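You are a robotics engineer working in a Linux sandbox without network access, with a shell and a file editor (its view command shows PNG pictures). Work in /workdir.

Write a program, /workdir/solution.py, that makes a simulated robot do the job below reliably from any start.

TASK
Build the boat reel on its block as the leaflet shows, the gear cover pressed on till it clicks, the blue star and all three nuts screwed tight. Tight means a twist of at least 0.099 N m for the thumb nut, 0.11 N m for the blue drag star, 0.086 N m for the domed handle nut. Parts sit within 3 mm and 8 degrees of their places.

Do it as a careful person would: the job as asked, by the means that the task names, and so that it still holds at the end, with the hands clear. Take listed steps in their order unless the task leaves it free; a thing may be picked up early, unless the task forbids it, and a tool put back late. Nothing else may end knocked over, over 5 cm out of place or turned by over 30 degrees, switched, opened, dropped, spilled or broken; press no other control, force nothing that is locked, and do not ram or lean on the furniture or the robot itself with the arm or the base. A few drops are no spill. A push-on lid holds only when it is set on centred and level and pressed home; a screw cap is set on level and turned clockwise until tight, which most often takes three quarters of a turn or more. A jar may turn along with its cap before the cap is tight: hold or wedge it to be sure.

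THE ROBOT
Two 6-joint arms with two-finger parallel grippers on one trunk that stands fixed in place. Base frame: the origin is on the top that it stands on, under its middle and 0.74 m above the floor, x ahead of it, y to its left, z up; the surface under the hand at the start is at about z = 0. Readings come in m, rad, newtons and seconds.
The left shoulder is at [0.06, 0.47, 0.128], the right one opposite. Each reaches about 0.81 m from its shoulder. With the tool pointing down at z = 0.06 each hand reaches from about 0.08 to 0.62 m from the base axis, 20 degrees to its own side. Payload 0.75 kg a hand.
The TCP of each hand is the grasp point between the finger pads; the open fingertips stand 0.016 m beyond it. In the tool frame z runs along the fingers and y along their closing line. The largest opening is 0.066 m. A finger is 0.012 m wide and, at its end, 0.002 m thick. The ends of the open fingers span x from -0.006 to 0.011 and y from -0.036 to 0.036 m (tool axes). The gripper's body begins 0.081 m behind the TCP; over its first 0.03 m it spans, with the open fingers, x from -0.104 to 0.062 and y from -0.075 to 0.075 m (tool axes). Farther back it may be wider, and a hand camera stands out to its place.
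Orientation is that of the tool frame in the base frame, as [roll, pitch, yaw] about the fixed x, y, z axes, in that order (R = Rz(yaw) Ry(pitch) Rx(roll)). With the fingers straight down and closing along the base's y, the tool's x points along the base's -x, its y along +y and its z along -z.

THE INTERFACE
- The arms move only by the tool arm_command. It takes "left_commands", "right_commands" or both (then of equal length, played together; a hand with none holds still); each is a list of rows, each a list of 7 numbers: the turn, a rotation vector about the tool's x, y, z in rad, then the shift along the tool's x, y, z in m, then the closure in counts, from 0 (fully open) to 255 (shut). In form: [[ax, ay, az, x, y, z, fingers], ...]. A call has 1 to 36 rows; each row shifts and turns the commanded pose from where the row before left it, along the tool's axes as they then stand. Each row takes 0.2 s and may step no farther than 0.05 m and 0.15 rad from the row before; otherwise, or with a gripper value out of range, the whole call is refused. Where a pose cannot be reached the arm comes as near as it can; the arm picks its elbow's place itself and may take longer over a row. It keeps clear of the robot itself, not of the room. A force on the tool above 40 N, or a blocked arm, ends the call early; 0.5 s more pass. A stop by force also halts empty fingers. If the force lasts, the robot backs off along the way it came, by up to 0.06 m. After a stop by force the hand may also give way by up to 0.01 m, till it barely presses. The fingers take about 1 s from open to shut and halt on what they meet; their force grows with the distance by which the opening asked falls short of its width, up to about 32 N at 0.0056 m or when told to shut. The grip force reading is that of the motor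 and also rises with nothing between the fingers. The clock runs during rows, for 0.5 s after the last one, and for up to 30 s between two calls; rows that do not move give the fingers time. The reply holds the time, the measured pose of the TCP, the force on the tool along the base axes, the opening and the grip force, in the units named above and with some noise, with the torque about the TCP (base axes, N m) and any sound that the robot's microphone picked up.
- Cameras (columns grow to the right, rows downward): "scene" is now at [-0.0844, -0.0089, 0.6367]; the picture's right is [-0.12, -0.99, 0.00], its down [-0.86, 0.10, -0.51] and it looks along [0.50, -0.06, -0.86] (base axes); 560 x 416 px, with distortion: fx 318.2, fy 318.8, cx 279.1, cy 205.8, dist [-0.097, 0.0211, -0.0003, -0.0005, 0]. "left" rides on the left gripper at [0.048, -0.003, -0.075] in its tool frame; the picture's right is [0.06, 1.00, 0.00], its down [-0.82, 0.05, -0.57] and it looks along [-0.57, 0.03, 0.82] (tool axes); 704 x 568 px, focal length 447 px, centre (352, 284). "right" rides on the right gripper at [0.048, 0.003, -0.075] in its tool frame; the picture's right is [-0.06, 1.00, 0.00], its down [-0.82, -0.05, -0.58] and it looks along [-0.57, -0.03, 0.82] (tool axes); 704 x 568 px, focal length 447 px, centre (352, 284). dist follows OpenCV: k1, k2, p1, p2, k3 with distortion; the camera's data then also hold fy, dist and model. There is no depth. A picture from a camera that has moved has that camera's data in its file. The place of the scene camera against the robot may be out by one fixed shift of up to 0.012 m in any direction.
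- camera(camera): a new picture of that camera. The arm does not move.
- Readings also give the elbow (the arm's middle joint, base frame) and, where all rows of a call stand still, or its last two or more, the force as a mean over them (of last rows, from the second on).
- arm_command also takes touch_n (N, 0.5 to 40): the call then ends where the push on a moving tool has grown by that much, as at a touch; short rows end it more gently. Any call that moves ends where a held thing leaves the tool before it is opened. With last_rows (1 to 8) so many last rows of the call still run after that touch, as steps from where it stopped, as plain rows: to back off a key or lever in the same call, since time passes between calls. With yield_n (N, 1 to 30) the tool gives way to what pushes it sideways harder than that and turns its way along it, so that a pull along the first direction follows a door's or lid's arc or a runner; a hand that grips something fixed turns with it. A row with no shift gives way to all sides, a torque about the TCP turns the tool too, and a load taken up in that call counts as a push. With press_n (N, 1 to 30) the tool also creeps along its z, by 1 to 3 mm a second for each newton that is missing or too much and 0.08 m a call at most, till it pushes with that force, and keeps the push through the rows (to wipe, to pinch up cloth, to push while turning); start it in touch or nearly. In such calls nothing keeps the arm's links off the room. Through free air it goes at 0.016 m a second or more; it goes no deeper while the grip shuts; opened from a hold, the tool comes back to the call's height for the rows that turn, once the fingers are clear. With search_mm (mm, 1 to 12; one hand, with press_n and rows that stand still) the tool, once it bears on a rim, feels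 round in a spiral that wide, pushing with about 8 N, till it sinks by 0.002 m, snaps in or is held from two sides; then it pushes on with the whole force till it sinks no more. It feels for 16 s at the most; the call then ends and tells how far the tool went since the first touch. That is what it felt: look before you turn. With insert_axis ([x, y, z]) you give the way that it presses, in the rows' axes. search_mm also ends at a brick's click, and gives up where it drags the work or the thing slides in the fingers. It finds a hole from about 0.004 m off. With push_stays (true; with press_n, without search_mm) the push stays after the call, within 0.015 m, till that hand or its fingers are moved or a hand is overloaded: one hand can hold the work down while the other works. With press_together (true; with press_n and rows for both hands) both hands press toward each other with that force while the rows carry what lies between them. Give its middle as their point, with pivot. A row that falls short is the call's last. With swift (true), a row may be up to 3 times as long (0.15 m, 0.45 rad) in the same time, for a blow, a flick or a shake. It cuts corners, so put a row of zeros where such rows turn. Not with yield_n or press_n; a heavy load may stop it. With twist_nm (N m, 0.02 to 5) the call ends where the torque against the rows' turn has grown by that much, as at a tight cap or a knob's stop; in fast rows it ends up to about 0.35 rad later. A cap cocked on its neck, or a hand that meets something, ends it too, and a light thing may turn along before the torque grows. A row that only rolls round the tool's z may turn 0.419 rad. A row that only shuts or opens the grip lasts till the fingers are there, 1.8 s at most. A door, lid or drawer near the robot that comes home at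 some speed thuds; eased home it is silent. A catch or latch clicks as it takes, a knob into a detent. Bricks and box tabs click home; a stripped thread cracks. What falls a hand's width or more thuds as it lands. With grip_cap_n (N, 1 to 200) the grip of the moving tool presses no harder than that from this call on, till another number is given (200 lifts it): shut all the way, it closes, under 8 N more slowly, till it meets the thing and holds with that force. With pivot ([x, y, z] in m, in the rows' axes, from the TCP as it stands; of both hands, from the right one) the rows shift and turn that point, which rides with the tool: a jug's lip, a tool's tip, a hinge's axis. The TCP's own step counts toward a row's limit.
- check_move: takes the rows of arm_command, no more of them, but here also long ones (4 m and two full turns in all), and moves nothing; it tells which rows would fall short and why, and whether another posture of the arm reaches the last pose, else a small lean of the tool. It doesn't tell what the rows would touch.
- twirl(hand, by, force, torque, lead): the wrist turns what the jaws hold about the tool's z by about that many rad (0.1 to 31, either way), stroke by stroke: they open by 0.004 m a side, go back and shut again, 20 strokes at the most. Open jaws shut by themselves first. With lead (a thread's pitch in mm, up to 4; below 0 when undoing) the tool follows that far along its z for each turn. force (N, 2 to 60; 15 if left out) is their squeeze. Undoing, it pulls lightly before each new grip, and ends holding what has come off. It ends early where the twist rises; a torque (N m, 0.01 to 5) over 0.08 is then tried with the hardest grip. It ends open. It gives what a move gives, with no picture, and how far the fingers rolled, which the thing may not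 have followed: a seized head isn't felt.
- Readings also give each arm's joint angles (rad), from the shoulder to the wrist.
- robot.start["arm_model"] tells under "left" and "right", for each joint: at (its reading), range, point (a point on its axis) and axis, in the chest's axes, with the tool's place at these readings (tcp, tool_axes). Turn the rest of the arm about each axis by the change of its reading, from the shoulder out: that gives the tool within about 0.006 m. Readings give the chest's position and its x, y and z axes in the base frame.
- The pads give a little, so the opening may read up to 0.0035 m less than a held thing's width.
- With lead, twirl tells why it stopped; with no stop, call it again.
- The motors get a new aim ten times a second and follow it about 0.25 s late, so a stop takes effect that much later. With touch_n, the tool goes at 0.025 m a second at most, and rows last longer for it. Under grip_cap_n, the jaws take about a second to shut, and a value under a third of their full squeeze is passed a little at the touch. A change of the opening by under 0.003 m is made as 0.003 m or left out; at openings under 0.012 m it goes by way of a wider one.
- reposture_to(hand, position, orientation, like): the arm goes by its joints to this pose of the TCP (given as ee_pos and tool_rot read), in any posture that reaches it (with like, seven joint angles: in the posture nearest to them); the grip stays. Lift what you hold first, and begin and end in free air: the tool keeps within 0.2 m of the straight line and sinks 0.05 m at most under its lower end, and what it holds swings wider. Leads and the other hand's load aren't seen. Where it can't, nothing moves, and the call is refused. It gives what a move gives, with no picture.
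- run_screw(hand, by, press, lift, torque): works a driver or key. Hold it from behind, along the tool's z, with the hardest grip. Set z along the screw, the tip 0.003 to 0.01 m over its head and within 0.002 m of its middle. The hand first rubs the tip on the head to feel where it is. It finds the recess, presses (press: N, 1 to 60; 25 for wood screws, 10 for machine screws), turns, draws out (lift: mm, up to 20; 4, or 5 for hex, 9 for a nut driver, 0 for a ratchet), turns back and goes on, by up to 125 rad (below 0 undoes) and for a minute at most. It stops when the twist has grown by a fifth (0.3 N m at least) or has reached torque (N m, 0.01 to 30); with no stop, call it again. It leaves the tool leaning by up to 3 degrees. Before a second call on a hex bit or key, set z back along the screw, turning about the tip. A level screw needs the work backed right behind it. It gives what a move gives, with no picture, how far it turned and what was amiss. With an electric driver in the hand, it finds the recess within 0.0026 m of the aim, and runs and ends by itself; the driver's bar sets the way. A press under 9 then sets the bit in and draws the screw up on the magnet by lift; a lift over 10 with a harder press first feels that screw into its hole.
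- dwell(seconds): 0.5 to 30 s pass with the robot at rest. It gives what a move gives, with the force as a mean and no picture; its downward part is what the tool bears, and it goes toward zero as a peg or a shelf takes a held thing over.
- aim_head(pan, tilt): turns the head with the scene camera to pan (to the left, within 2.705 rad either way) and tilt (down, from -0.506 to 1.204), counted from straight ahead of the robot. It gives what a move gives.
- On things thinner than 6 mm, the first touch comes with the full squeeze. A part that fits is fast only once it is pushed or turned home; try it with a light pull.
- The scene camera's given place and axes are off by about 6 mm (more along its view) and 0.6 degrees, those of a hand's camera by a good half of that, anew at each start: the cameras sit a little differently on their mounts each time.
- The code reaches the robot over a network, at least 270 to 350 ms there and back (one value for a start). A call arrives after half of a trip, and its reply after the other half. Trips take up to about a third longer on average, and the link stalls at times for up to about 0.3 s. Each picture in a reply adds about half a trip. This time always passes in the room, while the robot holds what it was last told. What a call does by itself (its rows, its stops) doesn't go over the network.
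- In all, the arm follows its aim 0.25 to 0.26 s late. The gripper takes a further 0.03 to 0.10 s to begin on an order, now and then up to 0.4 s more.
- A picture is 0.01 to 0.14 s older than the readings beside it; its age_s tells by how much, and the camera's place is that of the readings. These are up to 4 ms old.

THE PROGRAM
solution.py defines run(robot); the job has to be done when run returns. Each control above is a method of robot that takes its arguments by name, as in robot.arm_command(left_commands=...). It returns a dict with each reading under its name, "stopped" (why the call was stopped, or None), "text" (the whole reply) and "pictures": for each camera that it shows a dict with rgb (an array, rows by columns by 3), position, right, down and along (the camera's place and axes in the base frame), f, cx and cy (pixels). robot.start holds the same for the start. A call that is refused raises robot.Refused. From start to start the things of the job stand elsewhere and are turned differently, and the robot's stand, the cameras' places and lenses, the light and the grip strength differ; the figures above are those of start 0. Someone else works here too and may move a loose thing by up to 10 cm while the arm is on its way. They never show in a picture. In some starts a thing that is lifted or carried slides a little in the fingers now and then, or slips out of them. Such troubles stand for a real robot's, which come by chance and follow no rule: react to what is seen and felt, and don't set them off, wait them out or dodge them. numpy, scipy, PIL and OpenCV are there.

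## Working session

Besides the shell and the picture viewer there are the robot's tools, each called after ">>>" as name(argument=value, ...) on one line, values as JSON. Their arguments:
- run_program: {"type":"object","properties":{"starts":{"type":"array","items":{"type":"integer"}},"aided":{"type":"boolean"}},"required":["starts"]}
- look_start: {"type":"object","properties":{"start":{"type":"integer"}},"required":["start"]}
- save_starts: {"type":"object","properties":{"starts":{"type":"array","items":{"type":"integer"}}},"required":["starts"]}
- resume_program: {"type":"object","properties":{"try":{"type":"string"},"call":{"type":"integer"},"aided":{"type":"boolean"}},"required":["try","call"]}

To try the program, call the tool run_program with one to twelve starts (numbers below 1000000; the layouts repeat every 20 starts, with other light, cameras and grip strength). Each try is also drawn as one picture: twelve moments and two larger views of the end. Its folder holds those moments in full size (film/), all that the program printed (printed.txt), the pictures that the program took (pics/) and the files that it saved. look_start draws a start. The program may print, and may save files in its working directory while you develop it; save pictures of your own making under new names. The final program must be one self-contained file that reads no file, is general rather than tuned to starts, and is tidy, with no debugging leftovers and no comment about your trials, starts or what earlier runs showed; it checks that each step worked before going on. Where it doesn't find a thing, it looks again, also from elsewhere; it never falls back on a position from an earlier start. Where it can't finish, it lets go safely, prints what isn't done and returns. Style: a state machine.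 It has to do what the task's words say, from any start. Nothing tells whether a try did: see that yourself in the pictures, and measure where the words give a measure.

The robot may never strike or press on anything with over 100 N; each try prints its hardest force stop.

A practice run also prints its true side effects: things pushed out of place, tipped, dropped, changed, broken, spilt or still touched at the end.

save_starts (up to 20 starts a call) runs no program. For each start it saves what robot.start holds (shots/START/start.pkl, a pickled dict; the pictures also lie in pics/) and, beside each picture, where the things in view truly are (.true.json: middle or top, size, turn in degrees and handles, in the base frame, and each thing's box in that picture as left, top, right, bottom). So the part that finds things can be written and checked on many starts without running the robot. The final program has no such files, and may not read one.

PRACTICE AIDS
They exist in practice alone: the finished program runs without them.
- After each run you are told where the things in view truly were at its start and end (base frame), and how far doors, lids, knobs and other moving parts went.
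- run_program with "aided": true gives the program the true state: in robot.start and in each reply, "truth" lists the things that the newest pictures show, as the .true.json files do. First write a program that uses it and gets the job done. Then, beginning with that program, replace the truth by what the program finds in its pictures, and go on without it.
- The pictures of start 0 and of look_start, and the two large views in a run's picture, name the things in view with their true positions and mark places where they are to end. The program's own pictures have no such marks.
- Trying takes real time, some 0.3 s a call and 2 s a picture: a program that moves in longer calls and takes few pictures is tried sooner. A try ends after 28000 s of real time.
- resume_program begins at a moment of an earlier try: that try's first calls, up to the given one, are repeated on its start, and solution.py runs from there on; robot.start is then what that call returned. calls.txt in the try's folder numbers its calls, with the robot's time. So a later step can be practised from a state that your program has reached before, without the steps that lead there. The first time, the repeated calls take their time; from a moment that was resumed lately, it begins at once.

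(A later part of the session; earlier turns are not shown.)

```bash
cd /workdir; wc -l src/* dev/*.py tools/*.py; cat src/00_head* src/10_geometry* src/20_shapes*
```

```text
    11 src/00_head.py
    79 src/10_geometry.py
   121 src/20_shapes.py
   150 src/30_vision.py
   117 src/35_parts.py
   118 src/40_belief.py
   294 src/50_arm.py
   123 src/52_kinds.py
   204 src/55_plan.py
    88 src/60_cell.py
    59 dev/ba.py
    17 dev/fit1.py
    19 dev/fit2.py
    36 dev/fit3.py
    37 dev/fit5.py
    34 dev/fit_fingers.py
    45 dev/harness.py
    14 dev/job.py
    19 dev/kin.py
    49 dev/lib.py
   101 dev/model0.py
    42 dev/model1.py
    15 dev/t1.py
    24 dev/t2.py
    21 dev/t3.py
    40 dev/t_plan.py
    18 dev/track.py
    14 dev/truthpose.py
    11 dev/views.py
    31 dev/x1.py
    68 dev/x2.py
    37 dev/xlib.py
     5 tools/L.py
    14 tools/mont.py
     7 tools/truth.py
  2082 total
import itertools
import math

import cv2
import numpy as np
from scipy.ndimage import maximum_filter1d
from scipy.spatial.transform import Rotation

MM = 1e-3
DEG = math.pi / 180
UP = np.array([0.0, 0.0, 1.0])
# ---------------------------------------------------------------- geometry

def rot(vector):
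    """Rotation matrix of a rotation vector."""
    return cv2.Rodrigues(np.asarray(vector, float))[0]


def rotvec(matrix):
    return Rotation.from_matrix(matrix).as_rotvec()


def rot_x(angle):
    c, s = math.cos(angle), math.sin(angle)
    return np.array([[1, 0, 0], [0, c, -s], [0, s, c]])


def rot_y(angle):
    c, s = math.cos(angle), math.sin(angle)
    return np.array([[c, 0, s], [0, 1, 0], [-s, 0, c]])


def rot_z(angle):
    c, s = math.cos(angle), math.sin(angle)
    return np.array([[c, -s, 0], [s, c, 0], [0, 0, 1]])


def unit(vector):
    return vector / (np.linalg.norm(vector, axis=-1, keepdims=True) + 1e-12)


def wrap(angle, period=2 * math.pi):
    return (angle + period / 2) % period - period / 2


def turn_between(a, b):
    """The smallest rotation that takes direction a to direction b."""
    axis = np.cross(a, b)
    return rot(unit(axis) * math.atan2(np.linalg.norm(axis), np.dot(a, b)))


class Pose:
    """A rigid placement: position p and rotation matrix R."""

    def __init__(self, p=(0, 0, 0), R=None):
        self.p = np.array(p, float)
        self.R = np.eye(3) if R is None else np.array(R, float)

    def __mul__(self, other):
        return Pose(self.p + self.R @ other.p, self.R @ other.R)

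    def __call__(self, points):
        return np.asarray(points, float) @ self.R.T + self.p

    def inv(self):
        return Pose(-self.R.T @ self.p, self.R.T)

    def nudged(self, step):
        """Shifted by step[:3] and turned about its own origin by step[3:], in the outer axes."""
        return Pose(self.p + step[:3], rot(step[3:]) @ self.R)

    def shifted(self, shift):
        return Pose(self.p + shift, self.R)

    def minus(self, other):
        """The step with which other.nudged(step) is this pose."""
        return np.r_[self.p - other.p, rotvec(self.R @ other.R.T)]

    @property
    def yaw(self):
        return math.atan2(self.R[1, 0] - self.R[0, 1], self.R[0, 0] + self.R[1, 1])

    @property
    def tilt(self):
        return math.acos(np.clip(self.R[2, 2], -1, 1))


def twists_about(point, axes):
    """The twists (shift at the origin, turn) of shifts along the axes and turns about them at point."""
    return np.block([[axes, np.cross(point, axes.T).T], [np.zeros((3, 3)), axes]])
# ---------------------------------------------------------------- shapes of the things

ANY, BLUE, RED, BRASS, DARK, LIGHT = range(6)


def arc(cx, cy, radius, start=0.0, end=360.0, count=12):
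    angles = np.radians(np.linspace(start, end, count))
    return np.c_[cx + radius * np.cos(angles), cy + radius * np.sin(angles)]


def box(x0, x1, y0, y1):
    return np.array([[x0, y0], [x1, y0], [x1, y1], [x0, y1]], float)


class Shape:
    """Upright solids that hide things, and the edges to look for. Built in mm, kept in m.

    Each edge point has a tangent, a direction out of its face and a cue: the colour that is
    expected to fade in that direction.
    """

    def __init__(self):
        self.cylinders, self.prisms, self.flanks = [], [], []
        self.points, self.tangents, self.outward = (np.zeros((0, 3)) for _ in range(3))
        self.cues, self.weights = np.zeros(0, int), np.zeros(0)
        self.skin = np.zeros((0, 3))

    def _cover(self, corners, z0, z1):
        """Add points all over the surface of an upright solid."""
        low = np.floor(corners.min(axis=0)) - 1
        inside = np.zeros(np.ceil(corners.max(axis=0) - low).astype(int)[::-1] + 2, np.uint8)
        cv2.fillConvexPoly(inside, np.round(corners - low).astype(np.int32), 1)
        face, wall = (np.argwhere(mask)[:, ::-1] + low for mask in (inside, inside - cv2.erode(inside, None)))
        layers = [(face, z0), (face, z1)] + [(wall, z) for z in np.arange(z0 + 1.5, z1, 1.5)]
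        self.skin = np.vstack([self.skin] + [np.c_[flat, np.full(len(flat), z)] * MM for flat, z in layers])

    def _add(self, points, tangents, outward, cue, weight):
        self.points = np.vstack([self.points, points * MM])
        self.tangents = np.vstack([self.tangents, tangents])
        self.outward = np.vstack([self.outward, outward])
        self.cues = np.r_[self.cues, np.full(len(points), cue)]
        self.weights = np.r_[self.weights, np.full(len(points), weight)]
        return self

    def ring(self, cx, cy, radius, z, cue=ANY, count=24, hole=False, weight=1.0):
        angles = (np.arange(count) + 0.5) * 2 * math.pi / count
        out = np.c_[np.cos(angles), np.sin(angles), np.zeros(count)]
        return self._add(out * radius + [cx, cy, z], np.cross(UP, out), -out if hole else out, cue, weight)

    def outline(self, corners, z, cue=ANY, count=48, weight=1.0):
        """The edge of a counter-clockwise polygon at height z."""
        sides = np.roll(corners, -1, 0) - corners
        lengths = np.linalg.norm(sides, axis=1)
        ends = np.cumsum(lengths)
        along = (np.arange(count) + 0.5) * ends[-1] / count
        k = np.searchsorted(ends, along)
        tangents = np.c_[unit(sides[k]), np.zeros(count)]
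        flat = corners[k] + tangents[:, :2] * (along - ends[k] + lengths[k])[:, None]
        return self._add(np.c_[flat, np.full(count, z)], tangents, np.cross(tangents, UP), cue, weight)

    def segment(self, start, end, outward, cue=ANY, count=8, weight=1.0):
        start, end = np.array(start, float), np.array(end, float)
        points = start + (np.arange(count) + 0.5)[:, None] / count * (end - start)
        return self._add(points, np.tile(unit(end - start), (count, 1)), np.tile(outward, (count, 1)), cue, weight)

    def cylinder(self, cx, cy, radius, z0, z1, cue=ANY, flank=0, weight=1.0):
        """A solid cylinder, with so many edge points on each side of its silhouette."""
        self.cylinders.append(np.array([cx, cy, radius, z0, z1]) * MM)
        self._cover(arc(cx, cy, radius - 0.3, count=33), z0, z1)
        for z in z0 + (np.arange(flank) + 0.5) * (z1 - z0) / max(flank, 1):
            self.flanks.append([cx * MM, cy * MM, z * MM, radius * MM, cue, weight])
        return self

    def prism(self, corners, z0, z1):
        """A solid on a convex, counter-clockwise polygon."""
        sides = np.roll(corners, -1, 0) - corners
        keep = np.linalg.norm(sides, axis=1) > 1e-6
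        normals = np.cross(np.c_[unit(sides[keep]), np.zeros(keep.sum())], UP)
        offsets = np.sum(normals[:, :2] * corners[keep], axis=1)
        self.prisms.append((np.vstack([normals, UP, -UP]), np.r_[offsets, z1, -z0] * MM))
        self._cover(corners, z0, z1)
        return self

    def edges(self, eye):
        """Points, tangents, outward directions, cues and weights as seen from eye (own axes)."""
        parts = [(self.points, self.tangents, self.outward, self.cues, self.weights)]
        if self.flanks:
            f = np.array(self.flanks)
            toward = (eye - f[:, :3]) * [1, 1, 0]
            cos = np.clip(f[:, 3] / (np.linalg.norm(toward, axis=1) + 1e-9), 0, 1)[:, None]
            toward = unit(toward)
            for side in (1, -1):
                out = toward * cos + side * np.cross(UP, toward) * np.sqrt(1 - cos ** 2)
                parts.append((f[:, :3] + out * f[:, 3:4], np.tile(UP, (len(f), 1)), out,
                              f[:, 4].astype(int), f[:, 5] * (cos[:, 0] < 0.7)))
        return [np.concatenate(column) for column in zip(*parts)]

    def hides(self, eye, points, grow=0.0):
        """Which of the points lie behind the solids, seen from eye (all in own axes)."""
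        hidden = np.zeros(len(points), bool)
        rays = points - eye
        reach = 1 - (0.6 * MM + 3 * max(grow, 0)) / np.linalg.norm(rays, axis=1)
        grow -= 0.12 * MM
        rays = np.where(np.abs(rays) < 1e-9, 1e-9, rays)
        flat = rays[:, 0] ** 2 + rays[:, 1] ** 2
        for cx, cy, radius, z0, z1 in self.cylinders:
            ox, oy = eye[0] - cx, eye[1] - cy
            half = (ox * rays[:, 0] + oy * rays[:, 1]) / flat
            root = half ** 2 - (ox * ox + oy * oy - (radius + grow) ** 2) / flat
            width = np.sqrt(np.maximum(root, 0))
            a, b = (z0 - grow - eye[2]) / rays[:, 2], (z1 + grow - eye[2]) / rays[:, 2]
            enter = np.maximum(np.maximum(-half - width, np.minimum(a, b)), 0)
            leave = np.minimum(np.minimum(-half + width, np.maximum(a, b)), reach)
            hidden |= (root > 0) & (enter < leave)
        for normals, offsets in self.prisms:
            speed = rays @ normals.T
            speed = np.where(np.abs(speed) < 1e-12, 1e-12, speed)
            at = (offsets + grow - normals @ eye) / speed
            enter = np.where(speed < 0, at, 0).max(axis=1)
            hidden |= np.maximum(enter, 0) < np.minimum(np.where(speed > 0, at, 1).min(axis=1), reach)
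        return hidden
```

```bash
cd /workdir; cat src/30_vision* src/35_parts*
```

```text
# ---------------------------------------------------------------- pictures and edge fitting

FINE_PIXELS = 0.8


def colour_cues(rgb):
    """How much of each cue's colour there is in the given pixels (last axis: r, g, b)."""
    r, g, b = rgb[..., 0], rgb[..., 1], rgb[..., 2]
    total = r + g + b + 24
    level = 0.25 * np.log(total)
    return np.stack([np.zeros_like(r), 1.5 * (b - r) / total, (r - g) / total,
                     1.5 * (np.minimum(r, g) - b) / total, -level, level], axis=-1)


class View:
    """One picture, free of distortion, with the pose of its camera (x right, y down, z ahead)."""

    def __init__(self, picture):
        rgb = np.asarray(picture["rgb"], np.float32)
        self.f, self.centre = float(picture["f"]), np.array([picture["cx"], picture["cy"]], float) - 0.5
        if picture.get("dist") is not None:
            lens = np.array([[self.f, 0, self.centre[0]], [0, picture["fy"], self.centre[1]], [0, 0, 1]])
            plain = np.array([[self.f, 0, self.centre[0]], [0, self.f, self.centre[1]], [0, 0, 1]])
            rgb = cv2.undistort(rgb, lens, np.asarray(picture["dist"], float), None, plain)
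        self.rgb = cv2.GaussianBlur(rgb, (0, 0), 0.6)
        self.height, self.width = rgb.shape[:2]
        axes = np.c_[picture["right"], picture["down"], picture["along"]]
        self.pose = Pose(picture["position"], Rotation.from_matrix(axes).as_matrix())
        self.free = np.ones(rgb.shape[:2], bool)

    def project(self, points, pose=None):
        """Pixels and depths of points."""
        pose = pose or self.pose
        local = (points - pose.p) @ pose.R
        depth = local[..., 2]
        return local[..., :2] / np.maximum(depth, 1e-3)[..., None] * self.f + self.centre, depth

    def rays(self, pixels):
        flat = (np.asarray(pixels, float) - self.centre) / self.f
        return np.concatenate([flat, np.ones(flat.shape[:-1] + (1,))], axis=-1) @ self.pose.R.T

    def on_level(self, pixels, z):
        """The points at height z that the pixels show."""
        rays = self.rays(pixels)
        return self.pose.p + rays * ((z - self.pose.p[2]) / np.minimum(rays[..., 2], -1e-3))[..., None]

    def shows(self, pixels, depth, margin=3):
        """Which pixels lie in the picture and are not covered by the robot."""
        u, v = pixels[..., 0], pixels[..., 1]
        inside = (depth > 0.02) & (u >= margin) & (v >= margin) & (u < self.width - margin) & (v < self.height - margin)
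        return inside & self.free[np.clip(v, 0, self.height - 1).astype(int), np.clip(u, 0, self.width - 1).astype(int)]

    def sample(self, pixels, image=None):
        """Colours at a 2-d array of pixels."""
        pixels = pixels.astype(np.float32)
        return cv2.remap(self.rgb if image is None else image, pixels[..., 0], pixels[..., 1],
                         cv2.INTER_LINEAR, borderMode=cv2.BORDER_REPLICATE)


class Body:
    """A shape at a pose."""

    def __init__(self, shape, pose):
        self.shape, self.pose = shape, pose

    def hides(self, eye, points, grow=0.0):
        back = self.pose.inv()
        return self.shape.hides(back(eye), back(points), grow)


class Edges:
    """The visible edge points of a body in a view, and the picture's edges found near each of them."""

    def __init__(self, view, body, others=(), reach=6.0, grow=0.0):
        points, tangents, outward, cues, weights = body.shape.edges(body.pose.inv()(view.pose.p))
        world = body.pose(points)
        pixels, depth = view.project(world)
        self.index = np.flatnonzero(view.shows(pixels, depth) & (weights > 0))
        for other in {id(b): b for b in (body, *others)}.values():
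            if len(self.index):
                self.index = self.index[~other.hides(view.pose.p, world[self.index], 0 if other is body else grow)]
        k = self.index
        self.view, self.body, self.points, self.weights, self.cues = view, body, points[k], weights[k], cues[k]
        self.pixels = pixels[k]
        along = unit(view.project(body.pose(points[k] + 0.1 * MM * tangents[k]))[0] - self.pixels)
        self.normals = along[:, ::-1] * [1, -1]
        out = view.project(body.pose(points[k] + 0.1 * MM * outward[k]))[0] - self.pixels
        self.normals *= np.where(np.sum(self.normals * out, axis=1) < 0, -1, 1)[:, None]
        self.offsets, self.strengths = np.zeros((len(k), 4)), np.zeros((len(k), 4))
        if len(k) and reach:
            self._search(along, reach)

    def _search(self, along, reach):
        steps = np.arange(-round(reach) - 3, round(reach) + 3.01, 0.5)
        line = self.pixels[:, None] + steps[:, None] * self.normals[:, None]
        profile = sum(self.view.sample(line + side * along[:, None]) for side in (-1.2, 0, 1.2)) / 3
        slope = np.linalg.norm(profile[:, 2:] - profile[:, :-2], axis=2)[:, 4:-4]
        before, after = profile[:, 2:-8], profile[:, 8:-2]
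        contrast = slope / ((before + after).mean(axis=2) / 2 + 25)
        fade = np.take_along_axis(colour_cues(before) - colour_cues(after), self.cues[:, None, None], axis=2)[..., 0]
        strength = contrast ** 2 / (contrast ** 2 + 0.09 ** 2)
        strength *= np.where(self.cues[:, None] == ANY, 1, np.clip(fade / 0.05, 0, 1))
        left, middle, right = slope[:, :-2], slope[:, 1:-1], slope[:, 2:]
        fine = 0.25 * (left - right) / np.minimum(left - 2 * middle + right, -1e-6)
        strength = strength[:, 1:-1] * ((middle >= left) & (middle > right))
        strength *= np.sqrt(middle / (cv2.dilate(slope, np.ones((1, 13), np.uint8))[:, 1:-1] + 1e-6))
        best = np.argsort(-strength, axis=1)[:, :4]
        self.offsets = np.take_along_axis(steps[6:-6] + np.clip(fine, -0.5, 0.5), best, axis=1)
        self.strengths = np.take_along_axis(strength, best, axis=1)

    def match(self, camera, pose, spread, points=None):
        """Misfit in pixels, its weight, the points and the misfit's gradient in space."""
        world = pose(self.points if points is None else points)
        pixels, depth = self.view.project(world, camera)
        misfit = np.sum((pixels - self.pixels) * self.normals, axis=1)[:, None] - self.offsets
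        belief = self.strengths * np.exp(-0.5 * (misfit / spread) ** 2)
        total = belief.sum(axis=1)
        flat = (pixels - self.view.centre) / self.view.f
        gradient = np.c_[self.normals, -np.sum(self.normals * flat, axis=1)] * (self.view.f / depth)[:, None]
        return ((belief * misfit).sum(axis=1) / (total + 1e-9), self.weights * total / (total + 0.25),
                world, gradient @ camera.R.T)

    def normal_equations(self, camera, pose, spread):
        """Hessian and gradient of the misfit for a twist of the body, allowing for a model that is a little off."""
        misfit, weight, world, gradient = self.match(camera, pose, spread)
        rows = np.c_[gradient, np.cross(world, gradient), np.ones(len(world))]
        weight = weight / max(1.0, 0.5 * spread ** 2)
        hessian, pull = rows.T @ (rows * weight[:, None]), rows.T @ (weight * misfit)
        slack = np.zeros((7, 7))
        slack[:6, :6] = twists_about(world.mean(axis=0), np.eye(3)) * ([0.08 * MM] * 3 + [0.03 * DEG] * 3)
        slack[6, 6] = 0.3
        damp = np.linalg.inv(np.eye(7) + hessian @ slack @ slack.T)
        return (damp @ hessian)[:6, :6], (damp @ pull)[:6]

    def support(self, camera, pose):
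        """The share of the visible edge points that lie on an edge of the picture, and their number."""
        if not len(self.points):
            return 0.0, 0.0
        return self.match(camera, pose, 1.0)[1].sum() / self.weights.sum() / 0.8, self.weights.sum()


def boldness(view, points, outward, cues, weights, width):
    """For each of many placements (first axis): how well the colours change across the edges as expected."""
    (inner, depth), (outer, _) = view.project(points - width * outward), view.project(points + width * outward)
    seen = view.shows(inner, depth) & view.shows(outer, depth)
    inner, outer = view.sample(inner), view.sample(outer)
    change = np.linalg.norm(inner - outer, axis=-1) / ((inner + outer).mean(axis=-1) / 2 + 25)
    fade = (colour_cues(inner) - colour_cues(outer))[..., np.arange(len(cues)), cues]
    score = np.where(cues == ANY, np.minimum(change / 0.5, 1), np.clip(fade / 0.12, -0.3, 1))
    return np.where(seen, score, 0.3) @ weights / weights.sum()
# ---------------------------------------------------------------- the board and the reel's parts

BOARD_TOP = 14 * MM
SPINDLE = np.array([-60.0, 0.0, 0.0]) * MM

# The pegs and rails on the board that hold parts ready: middle, half sizes and top, in mm.
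STANDS = ((0, 180, 24, 38, 21), (85, 85, 6, 6, 25), (85, 0, 6, 6, 25), (-100, -194, 6, 6, 28),
          (80, -119, 13, 4, 21), (80, -181, 13, 4, 21))


def rounded(x, y0, y1, r0, r1):
    """A box from -x to x and y0 to y1, with corners of radius r0 at y0 and r1 at y1."""
    return np.vstack([arc(x - r1, y1 - r1, r1, 0, 90, 7), arc(r1 - x, y1 - r1, r1, 90, 180, 7),
                      arc(r0 - x, y0 + r0, r0, 180, 270, 9), arc(x - r0, y0 + r0, r0, 270, 360, 9)])


def board_shape():
    return Shape().outline(box(-147, 147, -272, 272), 14, BLUE, 200)


def frame_shape():
    shape, block, base = Shape(), box(-51.8, 51.8, -77.1, 62.6), rounded(28.8, -34, 33.4, 16.1, 13.7)
    shape.prism(block, 14, 28.8).outline(block, 28.8, DARK, 120)
    shape.prism(base, 28.8, 41).outline(base, 41, RED, 64)
    shape.prism(box(-22, 22, 28.3, 31.8), 58, 72).prism(box(-31, 31, 37, 39), 56, 70)
    for side in (1, -1):
        clamp = box(*sorted([side * 28, side * 44]), -21, 21)
        shape.prism(clamp, 28.8, 38.7).outline(clamp, 38.7, LIGHT, 40)
        shape.ring(side * 37.2, 11, 3.3, 42.5, count=12).ring(side * 37.2, -11, 3.3, 42.5, count=12)
        for x, y, radius in ((21.9, 23.7, 4.56), (18.9, -26.2, 3.7)):
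            shape.cylinder(side * x, y, radius, 41, 84.5, flank=8).ring(side * x, y, radius, 84.5, count=16)
        shape.cylinder(side * 21.9, 23.7, 2.9, 84.5, 102.3, flank=5).ring(side * 21.9, 23.7, 2.5, 102.3, count=12)
    return shape.cylinder(0, 0, 2, 41, 106.6, flank=10).ring(0, 0, 2, 106.6, count=12).ring(0, 0, 4.56, 43.6, count=16)


def plate_shape():
    edge = rounded(28.7, -53.9, 33.1, 25.8, 13.9)
    shape = Shape().prism(edge, 0, 8).outline(edge, 8, RED, 80).ring(0, 0, 2.9, 8, RED, 12, hole=True)
    for side in (1, -1):
        shape.ring(side * 21.9, 23.7, 3.6, 8, RED, 12, hole=True)
    shape.cylinder(0, -24.5, 3.95, 8, 53.5, flank=10).ring(0, -24.5, 3.95, 53.5, count=12)
    return shape.cylinder(0, -24.5, 2.5, 53.5, 64, flank=3).ring(0, -24.5, 2.5, 63.5, count=12)


def spool_shape():
    shape = Shape().cylinder(0, 0, 24.7, 0, 2.5).cylinder(0, 0, 23.1, 2.5, 37, BRASS, 8).cylinder(0, 0, 24.7, 37, 39.5)
    shape.ring(0, 0, 24.8, 39.4, count=48).ring(0, 0, 2.9, 39.4, count=16, hole=True)
    return shape.ring(0, 0, 23.2, 3.2, BRASS, 40).ring(0, 0, 24.8, 0.8, count=40)


def thumb_nut_shape():
    shape = Shape().cylinder(0, 0, 7.8, 4, 15, flank=5).cylinder(0, 0, 5.7, 0, 4, flank=2)
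    shape.ring(0, 0, 7.8, 15, count=32).ring(0, 0, 3, 15, count=20, hole=True)
    return shape.ring(0, 0, 7.8, 4, count=24).ring(0, 0, 3, 0, count=20, hole=True).ring(0, 0, 5.7, 0, count=20)


def pinion_shape():
    shape = Shape().cylinder(0, 0, 6.3, 0, 13, flank=4).ring(0, 0, 6.2, 13, count=24, weight=0.5)
    return shape.ring(0, 0, 2.66, 13.1, count=20, hole=True).ring(0, 0, 2.66, 0, count=20, hole=True).ring(0, 0, 6.2, 0, weight=0.3)


def gear_shape():
    shape = Shape().cylinder(0, 0, 17.6, 0, 9).ring(0, 0, 17.8, 9, BRASS, 48, weight=0.3).ring(0, 0, 17.8, 0, BRASS, 48, weight=0.3)
    return shape.ring(0, 0, 4.25, 9, count=24, hole=True)


def black_disc_shape():
    return Shape().cylinder(0, 0, 15.1, 0.5, 3.5).ring(0, 0, 15.1, 3.5, DARK, 40).ring(0, 0, 15.1, 0.5, DARK, 40)


def steel_disc_shape():
    return Shape().cylinder(0, 0, 14.8, 0, 4).ring(0, 0, 14.8, 4, count=40).ring(0, 0, 4.25, 4, count=20, hole=True)


def egg(big, small, apart):
    angle = math.degrees(math.asin((big - small) / apart))
    return np.vstack([arc(0, apart, small, angle, 180 - angle, 13), arc(0, 0, big, 180 - angle, 360 + angle, 29)])


def cover_shape():
    edge = egg(23.5, 12.35, 24.7)
    shape = Shape().prism(edge, 0, 21.6).outline(edge, 21.6, count=64).outline(edge, 0.2, count=48)
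    return shape.ring(0, 0, 10.4, 22.3, BRASS, 24).ring(0, 0, 7.76, 22.3, BRASS, 20, hole=True)


def sleeve_shape():
    shape = Shape().cylinder(0, 0, 6.8, 0, 16, BRASS, 5)
    for z in (0.1, 15.9):
        shape.ring(0, 0, 6.8, z, count=28).ring(0, 0, 4.25, z, count=20, hole=True)
    return shape


def star_shape():
    shape = Shape().ring(0, 0, 4.24, 8.9, BLUE, 16, hole=True)
    for k in range(5):
        turn = rot_z((72 * k - 90) * DEG)
        lobe = np.array([[11.1, -5.86, 0], [24.5, -4.5, 0], [26, -2.2, 0], [26, 2.2, 0], [24.5, 4.5, 0], [11.1, 5.86, 0]]) @ turn.T
        shape.prism(np.vstack([[0, 0], lobe[:, :2]]), 0, 8.9)
        for z, cue in ((0.2, BLUE), (8.9, ANY)):
            for first, outward, count in ((0, -turn[:, 1], 5), (2, turn[:, 0], 3), (4, turn[:, 1], 5)):
                shape.segment(lobe[first] + z * UP, lobe[first + 1] + z * UP, outward, cue, count)
    return shape


def crank_shape():
    bar = np.array([[8.86, 0], [6.27, 42], [-6.27, 42], [-8.86, 0], [-6.27, -42], [6.27, -42]])
    shape = Shape().prism(bar, 0, 4).ring(0, 0, 2.75, 4, count=16, hole=True)
    for end in (1, -1):
        shape.cylinder(0, end * 41, 8.1, 14, 24, DARK, 3).cylinder(0, end * 41, 5, 4, 14).ring(0, end * 41, 7, 26.5, DARK, 16)
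        for side in (1, -1):
            shape.segment([side * 8.86, 0, 4], [side * 6.8, end * 33.6, 4], [side, 0, 0], count=12)
    return shape


def domed_nut_shape():
    shape = Shape().cylinder(0, 0, 7.8, 0, 9.8, BRASS, 4).cylinder(0, 0, 5, 9.8, 12.8)
    return shape.ring(0, 0, 7.8, 9.8, BRASS, 32).ring(0, 0, 7.8, 0.2, count=24)
```

```bash
cd /workdir; cat src/40_belief* src/50_arm*
```

```text
# ---------------------------------------------------------------- what is known, and how well

class Unknown:
    """A vector or a pose whose error has a slot in the joint covariance."""

    def __init__(self, belief, value, sigma):
        self.value = value
        size = len(belief.cov)
        self.slot = slice(size, size + len(sigma))
        belief.cov = np.pad(belief.cov, (0, len(sigma)))
        belief.unknowns.append(self)
        belief.forget(self, sigma)

    def nudge(self, step):
        self.value = self.value.nudged(step) if isinstance(self.value, Pose) else self.value + step


class Belief:
    """A Kalman filter over the arms' errors, the cameras' mounts and the places of the parts."""

    def __init__(self):
        self.cov, self.unknowns = np.zeros((0, 0)), []

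    def forget(self, unknown, sigma):
        self.cov[unknown.slot, :] = self.cov[:, unknown.slot] = 0
        self.loosen(unknown, sigma)

    def loosen(self, unknown, sigma):
        self.cov[unknown.slot, unknown.slot] += np.diag(np.square(sigma))

    def redefine(self, unknown, rows):
        """From now on the unknown's error is rows @ (all errors so far)."""
        self.cov[unknown.slot, :] = rows @ self.cov
        self.cov[:, unknown.slot] = self.cov @ rows.T

    def nudge(self, step):
        for unknown in self.unknowns:
            unknown.nudge(step[unknown.slot])

    def observe(self, rows, misfit, sigma):
        """Take in that rows @ errors = misfit, give or take sigma."""
        gain = np.linalg.solve(rows @ self.cov @ rows.T + np.diag(np.square(sigma)), rows @ self.cov).T
        self.nudge(gain @ misfit)
        self.cov -= gain @ rows @ self.cov

    def snapshot(self):
        return self.cov.copy(), [unknown.value for unknown in self.unknowns]

    def restore(self, snapshot):
        self.cov = snapshot[0].copy()
        for unknown, value in zip(self.unknowns, snapshot[1]):
            unknown.value = value

    def absorb(self, view, camera, bodies, others=(), widest=8.0):
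        """Fit the bodies' edges to a picture. Gives the share and number of edge points found of each."""
        size = len(self.cov)
        total, cov = np.zeros(size), self.cov
        motions = [body.twists() - camera.twists() for body in bodies]
        spreads = [self._pixel_spread(view, camera, body, motion) for body, motion in zip(bodies, motions)]
        spreads = np.minimum(spreads, widest)
        while True:
            view.pose = camera.pose
            found = [Edges(view, body, (*bodies, *others), 2 + 2.5 * spread) for body, spread in zip(bodies, spreads)]
            for _ in range(3):
                info, pull, eye = np.zeros((size, size)), np.zeros(size), camera.pose
                for edges, motion, spread in zip(found, motions, spreads):
                    if len(edges.points) > 3:
                        hessian, gradient = edges.normal_equations(eye, edges.body.pose, spread)
                        info += motion.T @ hessian @ motion
                        pull -= motion.T @ gradient
                cov = np.linalg.solve(np.eye(size) + self.cov @ info, self.cov)
                step = cov @ (pull + info @ total) - total
                self.nudge(step)
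                total += step
            if spreads.max() <= FINE_PIXELS:
                break
            spreads = np.maximum(spreads * 0.6, FINE_PIXELS)
        self.cov, view.pose = (cov + cov.T) / 2, camera.pose
        return [edges.support(view.pose, edges.body.pose) for edges in found]

    def _pixel_spread(self, view, camera, body, motion):
        """How far the body may lie from where it is expected in the picture."""
        point = body.pose(body.shape.points.mean(axis=0))
        shift = np.linalg.inv(twists_about(point, np.eye(3))) @ motion
        cov = shift @ self.cov @ shift.T
        ray = point - camera.pose.p
        lateral = np.trace(cov[:3, :3]) - unit(ray) @ cov[:3, :3] @ unit(ray)
        turn = np.trace(cov[3:, 3:]) * body.shape.points.var(axis=0).sum() / 3
        return max(1.3, math.sqrt(max(lateral + turn, 0)) * view.f / np.linalg.norm(ray))

    def lock_on(self, view, camera, bodies):
        """Search widely for where the bodies, which stand together, appear in the picture."""
        rng, motion = np.random.default_rng(0), bodies[0].twists() - camera.twists()
        probes = []
        for body in bodies:
            points, _, outward, cues, weights = body.shape.edges(body.pose.inv()(camera.pose.p))
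            probes.append((body.pose(points[cues != ANY]), outward[cues != ANY] @ body.pose.R.T,
                           cues[cues != ANY], weights[cues != ANY]))
        points, outward, cues, weights = (np.concatenate(column) for column in zip(*probes))
        view.pose, prior = camera.pose, motion @ self.cov @ motion.T
        mean, cov = np.zeros(6), 1.5 * prior
        for width, count in ((10, 1500), (8, 500), (6, 400), (5, 300), (4, 300), (3, 300), (2.5, 300)):
            twists = rng.multivariate_normal(mean, cov, count)
            turns = Rotation.from_rotvec(twists[:, 3:]).as_matrix().transpose(0, 2, 1)
            scores = boldness(view, points @ turns + twists[:, None, :3], outward @ turns, cues, weights, width * MM)
            scores -= 0.002 * np.sum(twists @ np.linalg.inv(prior) * twists, axis=1)
            best = twists[np.argsort(-scores)[:25]]
            mean, cov = best.mean(axis=0), 1.3 * np.cov(best.T) + 0.1 * cov
        shown = points[view.shows(*view.project(points))]
        rows, shifts, sigma = [], [], []
        for point in shown[::max(len(shown) // 8, 1)]:
            ray = point - camera.pose.p
            for across in np.linalg.svd(ray[None])[2][1:]:
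                rows.append(np.r_[across, np.cross(point, across)] @ motion)
                shifts.append(across @ (rot(mean[3:]) @ point + mean[:3] - point))
                sigma.append(0.02 * np.linalg.norm(ray))
        if rows:
            self.observe(np.array(rows), np.array(shifts), sigma)
# ---------------------------------------------------------------- the arms

SHOULDER = np.array([0.06, -0.47, 0.128])
UPPER_ARM, FOREARM, HAND = np.array([0.05955, 0.0, 0.3]), 0.3, 0.1997
JOINTS_LOW = np.array([-1.2, -1.7, 0.45, -1.7, 0.25, -3.0])
JOINTS_HIGH = np.array([1.322, 1.19, 2.9, 1.7, 2.16, 3.0])
DOWN = np.diag([-1.0, 1.0, -1.0])
OPEN = 0.066
TIP = 0.016


def forward(mirror, q):
    """The tool's pose in the base frame, and the joints' twists. mirror is 1 on the right, -1 on the left."""
    p, R, twists = SHOULDER * [1, mirror, 1], np.eye(3), []
    links = (None, UPPER_ARM, FOREARM * UP, None, None, HAND * UP)
    for angle, link, rolls in zip(q, links, (True, False, False, True, False, True)):
        axis = mirror * R[:, 2] if rolls else R[:, 1]
        twists.append(np.r_[np.cross(p, axis), axis])
        R = R @ (rot_z(mirror * angle) if rolls else rot_y(angle))
        p = p if link is None else p + R @ link
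    return Pose(p, R), np.array(twists).T


def inverse(mirror, p, R):
    """The joint angles for any number of tool poses. Beyond the reach, the elbow comes out straight."""
    wrist = p - R[..., 2] * HAND - SHOULDER * [1, mirror, 1]
    upper, kink = np.linalg.norm(UPPER_ARM), math.atan2(UPPER_ARM[0], UPPER_ARM[2])
    waist = np.arctan2(wrist[..., 1], wrist[..., 0])
    bend = np.arccos(np.clip((np.sum(wrist ** 2, axis=-1) - upper ** 2 - FOREARM ** 2) / (2 * upper * FOREARM), -1, 1))
    pitch = (np.arctan2(np.hypot(wrist[..., 0], wrist[..., 1]), wrist[..., 2])
             - np.arctan2(FOREARM * np.sin(bend), upper + FOREARM * np.cos(bend)))
    c, s, cp, sp = np.cos(waist), np.sin(waist), np.cos(pitch + bend), np.sin(pitch + bend)
    rest = np.stack([np.stack([c * cp, s * cp, -sp], -1), np.stack([-s, c, 0 * c], -1),
                     np.stack([c * sp, s * sp, cp], -1)], -2) @ R
    return np.stack([mirror * waist, pitch - kink, bend + kink, mirror * np.arctan2(rest[..., 1, 2], rest[..., 0, 2]),
                     np.arccos(np.clip(rest[..., 2, 2], -1, 1)),
                     mirror * np.arctan2(rest[..., 2, 1], -rest[..., 2, 0])], -1)


def finger_shape(gap):
    """The edges of both fingers that the hand's camera sees, in the tool frame."""
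    shape = Shape()
    for side in (1, -1):
        near, far = np.array([7.5, side * gap * 500, 16]), np.array([-2.55, side * gap * 500, 16])
        outer = near + [0, side * 1.56, 0]
        back, inward = np.array([0.199, side * 0.447, -1]), np.array([-0.358, side * 0.1, -1])
        shape.segment(near - [1, 0, 0], far + [1, 0, 0], [0, -side, 0], DARK, 8)
        shape.segment(near + [0, side * 0.4, 0], outer - [0, side * 0.4, 0], [1, 0, 0.3], DARK, 2)
        shape.segment(outer + back, outer + 28 * back, [1, side, 0], DARK, 16)
        shape.segment(far + inward, far + 45 * inward, [-1, -side, 0], DARK, 20)
    return shape


class Placed(Body):
    """A camera or a thing whose pose is estimated, on the table or riding on an arm's tool."""

    def __init__(self, belief, shape, pose, sigma, carrier=None):
        self.belief, self.shape, self.carrier = belief, shape, carrier
        self.place = Unknown(belief, pose, sigma)

    @property
    def pose(self):
        return self.carrier.pose * self.place.value if self.carrier else self.place.value

    def twists(self):
        """How it moves with each of the estimated errors."""
        rows = self.carrier.twists() if self.carrier else np.zeros((6, len(self.belief.cov)))
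        rows[:, self.place.slot] = twists_about(self.pose.p, self.carrier.pose.R if self.carrier else np.eye(3))
        return rows

    def hand_to(self, carrier):
        """Let it ride on another carrier (None: the table), where it is now."""
        pose, motion = self.pose, self.twists()
        self.carrier, self.place.value = carrier, carrier.pose.inv() * pose if carrier else pose
        frame = twists_about(pose.p, carrier.pose.R if carrier else np.eye(3))
        self.belief.redefine(self.place, np.linalg.solve(frame, motion - carrier.twists() if carrier else motion))


class Arm:
    """One arm: where its tool truly is on the board, and how to move it in spite of friction."""

    WOBBLE = np.array([0.4 * MM] * 3 + [0.1 * DEG] * 3)

    def __init__(self, robot, side, belief, base):
        self.robot, self.side, self.belief = robot, side, belief
        self.mirror = 1 if side == "right" else -1
        self.base = Unknown(belief, base, [8 * MM, 8 * MM, 1.5 * MM, 0.2 * DEG, 0.2 * DEG, 1 * DEG])
        self.offsets = Unknown(belief, np.zeros(6), np.array([2, 1.5, 2, 6, 3, 5]) * DEG)
        self.backlash = Unknown(belief, np.zeros(6), np.array([0.1, 0.05, 0.05, 0.15, 0.1, 0.15]) * DEG)
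        self.sag = Unknown(belief, np.zeros(2), [1 * DEG] * 2)
        self.wobble = Unknown(belief, np.zeros(6), self.WOBBLE)
        self.play, self.bias, self.friction = np.zeros(6), np.zeros(6), np.full(6, 0.003)
        self.aim, self.aim_known, self.diverted = self._read_pose(robot.start), True, False
        self.q, self.gap, self.closure = inverse(self.mirror, self.aim.p, self.aim.R), OPEN, 0
        self.given_mount = self.aim.inv() * View(robot.start["pictures"][side]).pose
        self.camera = Placed(belief, None, self.given_mount, [3.5 * MM, 2 * MM, 4.5 * MM] + [0.4 * DEG] * 3, self)
        self.fingers = Placed(belief, finger_shape(OPEN), Pose(), [0.1 * MM] * 3 + [0.05 * DEG] * 3, self)
        self._update()
        tool_shift = np.linalg.inv(twists_about(self.pose.p, np.eye(3)))[:3] @ self.twists()
        tool_shift[:, self.base.slot] = 0
        belief.observe(tool_shift, np.zeros(3), [8 * MM] * 3)

    def _read_pose(self, reply):
        return Pose(reply[self.side + "_ee_pos"], Rotation.from_euler("xyz", reply[self.side + "_tool_rot"]).as_matrix())

    @staticmethod
    def _levers(q):
        """How hard gravity bends the shoulder and the elbow, from the middle of the work area on."""
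        fore = np.sin(q[..., 1] + q[..., 2])
        return np.stack([0.55 * (np.sin(q[..., 1] + 0.2) - 0.5) + 0.45 * (fore - 1), fore - 1], -1)

    def _errors(self, q):
        errors = self.offsets.value + self.backlash.value * self.play + 0 * q
        errors[..., 1:3] += self.sag.value * self._levers(q)
        return errors

    def _update(self):
        """Work out the true pose anew if the readings or the estimates have changed."""
        key = np.r_[self.q + self._errors(self.q), self.base.value.p, self.wobble.value].tobytes()
        if key != getattr(self, "_key", None):
            tool, self._joint_twists = forward(self.mirror, self.q + self._errors(self.q))
            self._key, self._pose = key, (self.base.value * tool).nudged(self.wobble.value)

    @property
    def pose(self):
        self._update()
        return self._pose

    def pose_at(self, q):
        """Where the tool truly would be at these joint readings."""
        return (self.base.value * forward(self.mirror, q + self._errors(q))[0]).nudged(self.wobble.value)

    def twists(self):
        self._update()
        base, rows = self.base.value, np.zeros((6, len(self.belief.cov)))
        joints = twists_about(base.p, base.R) @ self._joint_twists
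        rows[:, self.base.slot] = twists_about(base.p, np.eye(3))
        rows[:, self.offsets.slot] = joints
        rows[:, self.backlash.slot] = joints * self.play
        rows[:, self.sag.slot] = joints[:, 1:3] * self._levers(self.q)
        rows[:, self.wobble.slot] = twists_about(self._pose.p, np.eye(3))
        return rows

    def joints_for(self, p, R):
        """The joint readings at which the tool truly has these poses."""
        back, wobble = self.base.value.inv(), self.wobble.value
        q = inverse(self.mirror, back(p - wobble[:3]), back.R @ rot(-wobble[3:]) @ R)
        q = q - self._errors(q - self.offsets.value)
        q[..., 5] = wrap(q[..., 5])
        return q

    def room(self, p, R):
        """How far the joints stay from their limits at these poses (rad; below 0: out of reach)."""
        q = self.joints_for(p, R)
        straight = q[..., 2] + self.offsets.value[2] - 0.3
        radius = np.linalg.norm(UPPER_ARM) * np.sin(q[..., 1] + 0.196) + FOREARM * np.sin(q[..., 1] + q[..., 2])
        limits = np.minimum(q - JOINTS_LOW, JOINTS_HIGH - q).min(axis=-1)
        return np.minimum(np.minimum(limits, straight), 3 * (radius - 0.18))

    def _moved_to(self, q, via=()):
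        """Take in new joint readings, reached by way of the given ones."""
        way = np.diff([self.q, *via, q], axis=0)
        for step in way:
            self.play = np.clip(self.play + step / 0.002, -1, 1)
        keep = math.exp(-np.sum(np.abs(way) * [1, 1, 1, 0.5, 0.5, 0.15]) / 0.6)
        rows = np.zeros((6, len(self.belief.cov)))
        rows[:, self.wobble.slot] = keep * np.eye(6)
        self.belief.redefine(self.wobble, rows)
        self.belief.loosen(self.wobble, self.WOBBLE * math.sqrt(1 - keep ** 2))
        self.q, self.wobble.value = q, keep * self.wobble.value

    def take_in(self, reply, via=(), steered=False):
        """Note the readings. After a stop, or where the robot steered by itself, the aim is not the one sent."""
        read = self._read_pose(reply)
        self._moved_to(inverse(self.mirror, read.p, read.R), via)
        self.gap, self.reply = reply[self.side + "_finger_gap"], reply
        self.diverted = steered or bool(reply["stopped"]) or "out of reach" in reply["text"]
        if self.diverted:
            self.aim, self.aim_known = read, "commanded pose is now the measured one" in reply["text"]

    def picture(self):
        """A new view from this hand, with the fingers masked."""
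        view = View(self.robot.camera(camera=self.side)["pictures"][self.side])
        covered, y = np.zeros((view.height, view.width), np.uint8), self.gap * 500
        finger = np.array([[7.5, y, 16], [7.5, y + 1.6, 16], [16.5, y + 21.7, -29], [16.5, y + 120, -29],
                           [-25, y + 120, -50], [-26.1, y + 6.6, -50], [-2.5, y, 16]]) * MM
        for side in (1, -1):
            corners = view.project(finger * [1, side, 1], self.camera.place.value)[0]
            cv2.fillPoly(covered, [np.round(corners).astype(np.int32)], 1)
        view.free, view.pose = cv2.dilate(covered, np.ones((9, 9), np.uint8)) == 0, self.camera.pose
        return view

    def _rows(self, aims):
        rows = []
        for aim in aims:
            turn, shift = rotvec(self.aim.R.T @ aim.R), aim.p - self.aim.p
            count = math.ceil(max(np.linalg.norm(turn) / 0.145, np.linalg.norm(shift) / 0.048, 1e-6))
            for k in range(count):
                axes = self.aim.R @ rot(turn * k / count)
                rows.append([*map(float, turn / count), *map(float, axes.T @ shift / count), self.closure])
            self.aim = aim
        return rows

    def send(self, rows, via=(), **options):
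        for first in range(0, len(rows), 36):
            reply = self.robot.arm_command(**{self.side + "_commands": rows[first:first + 36]}, **options)
            if reply["stopped"]:
                break
        self.take_in(reply, via, "press_n" in options)
        return reply

    def drive(self, path, free=True, **options):
        """Lead the joints through the path. Each aim runs ahead by the joint's friction.

        In free air, what is left over at the end goes into the estimates of friction and sag.
        """
        at, lead, aims = self.q.copy(), np.zeros(6), []
        for q in path:
            moves = np.abs(q - at) > [0.0006, 0.0005, 0.0006, 0.0008, 0.0008, 0.003]
            lead, at = np.where(moves, np.sign(q - at), lead), np.where(moves, q, at)
            aims.append(forward(self.mirror, at + self.bias + lead * self.friction)[0])
        reply = self.send(self._rows(aims + aims[-1:]), path[:-1], **options)
        if free and self.aim_known and not self.diverted:
            left = np.clip(at - self.q, -0.02, 0.02)
            self.bias = np.clip(self.bias + (0.6 if len(path) > 8 else 0.35) * left, -0.035, 0.035)
            self.friction = np.clip(self.friction + 0.15 * left * lead, 0.0005, 0.025)
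        return reply

    def renew_aim(self):
        """In free air: give the aim outright, so that it is known again."""
        aim = forward(self.mirror, self.q + self.bias)[0].shifted(4 * MM * UP)
        reply = self.robot.reposture_to(hand=self.side, position=aim.p.tolist(), like=self.reply[self.side + "_joint angles"],
                                        orientation=Rotation.from_matrix(aim.R).as_euler("xyz").tolist())
        self.aim, self.aim_known = aim, True
        self.take_in(reply)

    def learn_friction(self):
        """Rock all joints slowly to and fro, and see how far each trails its aim."""
        middle, trails = inverse(self.mirror, self.aim.p, self.aim.R) - [0.03, 0.02, 0, 0, 0, 0], []
        for side in (1, -1, 1, -1):
            swing = side * np.array([0.015, 0.025, 0.02, 0.03, 0.02, 0.025])
            self.send(self._rows([forward(self.mirror, middle + share * swing)[0] for share in np.linspace(0, 1, 8)]))
            trails.append(middle + swing - self.q)
        self.bias = np.mean(trails, axis=0)
        self.friction = np.maximum(np.mean(trails[::2], axis=0) - self.bias, 0.001)

    def line(self, start, goal, pace, ease):
        """Joint readings along a straight line, from the readings start to the tool pose goal."""
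        first = self.pose_at(start)
        end = self.joints_for(goal.p, goal.R)
        swing = rotvec(turn_between(first.R[:, 2], goal.R[:, 2]))
        count = math.ceil(max(np.linalg.norm(goal.p - first.p) / pace, np.linalg.norm(swing) / (3 * pace),
                              abs(end[5] - start[5]) / 0.14, 1e-6))
        shares = np.arange(1, count + 1) / count
        if ease:
            shares = np.r_[shares[:-1], 1 - np.array([0.5, 0.22, 0.08, 0.02, 0]) / count]
        path = self.joints_for(first.p + shares[:, None] * (goal.p - first.p),
                               np.array([rot(swing * share) @ first.R for share in shares]))
        path[:, 5] = start[5] + shares * (end[5] - start[5])
        return list(path)

    def go(self, *goals, pace=0.03, **options):
        """Move the tool in straight lines through the poses."""
        path = [self.q]
        for goal in goals:
            path += self.line(path[-1], goal, pace, goal is goals[-1])
        return self.drive(path[1:], **options)

    def edge(self, shift, turn=0.0, point=(0, 0, 0), **options):
        """Shift a point of the tool a little and roll the tool, by the shoulder and the wrist alone."""
        joints = twists_about(self.base.value.p, self.base.value.R) @ self._joint_twists
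        speeds = np.linalg.inv(twists_about(self.pose(point), np.eye(3))) @ joints
        used, step = [1, 3, 4, 5], np.zeros(6)
        step[used] = np.linalg.solve(np.vstack([speeds[:3], speeds[5]])[:, used], np.r_[shift, turn])
        step[5] *= abs(step[5]) > 0.008
        count = max(3, math.ceil(np.linalg.norm(shift) / (2 * MM)))
        return self.drive([self.q + step * (k + 1) / count for k in range(count)], **options)

    def settle(self, goal, point=(0, 0, 0), within=0.4 * MM, tries=6):
        """Correct what friction has left over, till a point of the tool is where it would be at goal."""
        for _ in range(tries):
            shift, turn = goal(point) - self.pose(point), goal.minus(self.pose)[3:]
            if np.linalg.norm(shift) > 5 * MM or np.linalg.norm(turn[:2]) > 1.8 * DEG:
                self.go(goal)
            elif np.linalg.norm(shift[:2]) > within or abs(shift[2]) > 2 * within or abs(turn[2]) > 0.8 * DEG:
                self.edge(shift, turn[2], point)
            else:
                return True
        return False

    def grip(self, gap, rest=2, **options):
        """Open or close the fingers to a gap."""
        self.closure = int(round(255 * np.clip(1 - gap / OPEN, 0, 1)))
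        return self.send([[0, 0, 0, 0, 0, 0, self.closure]] * (1 + rest), **options)
```

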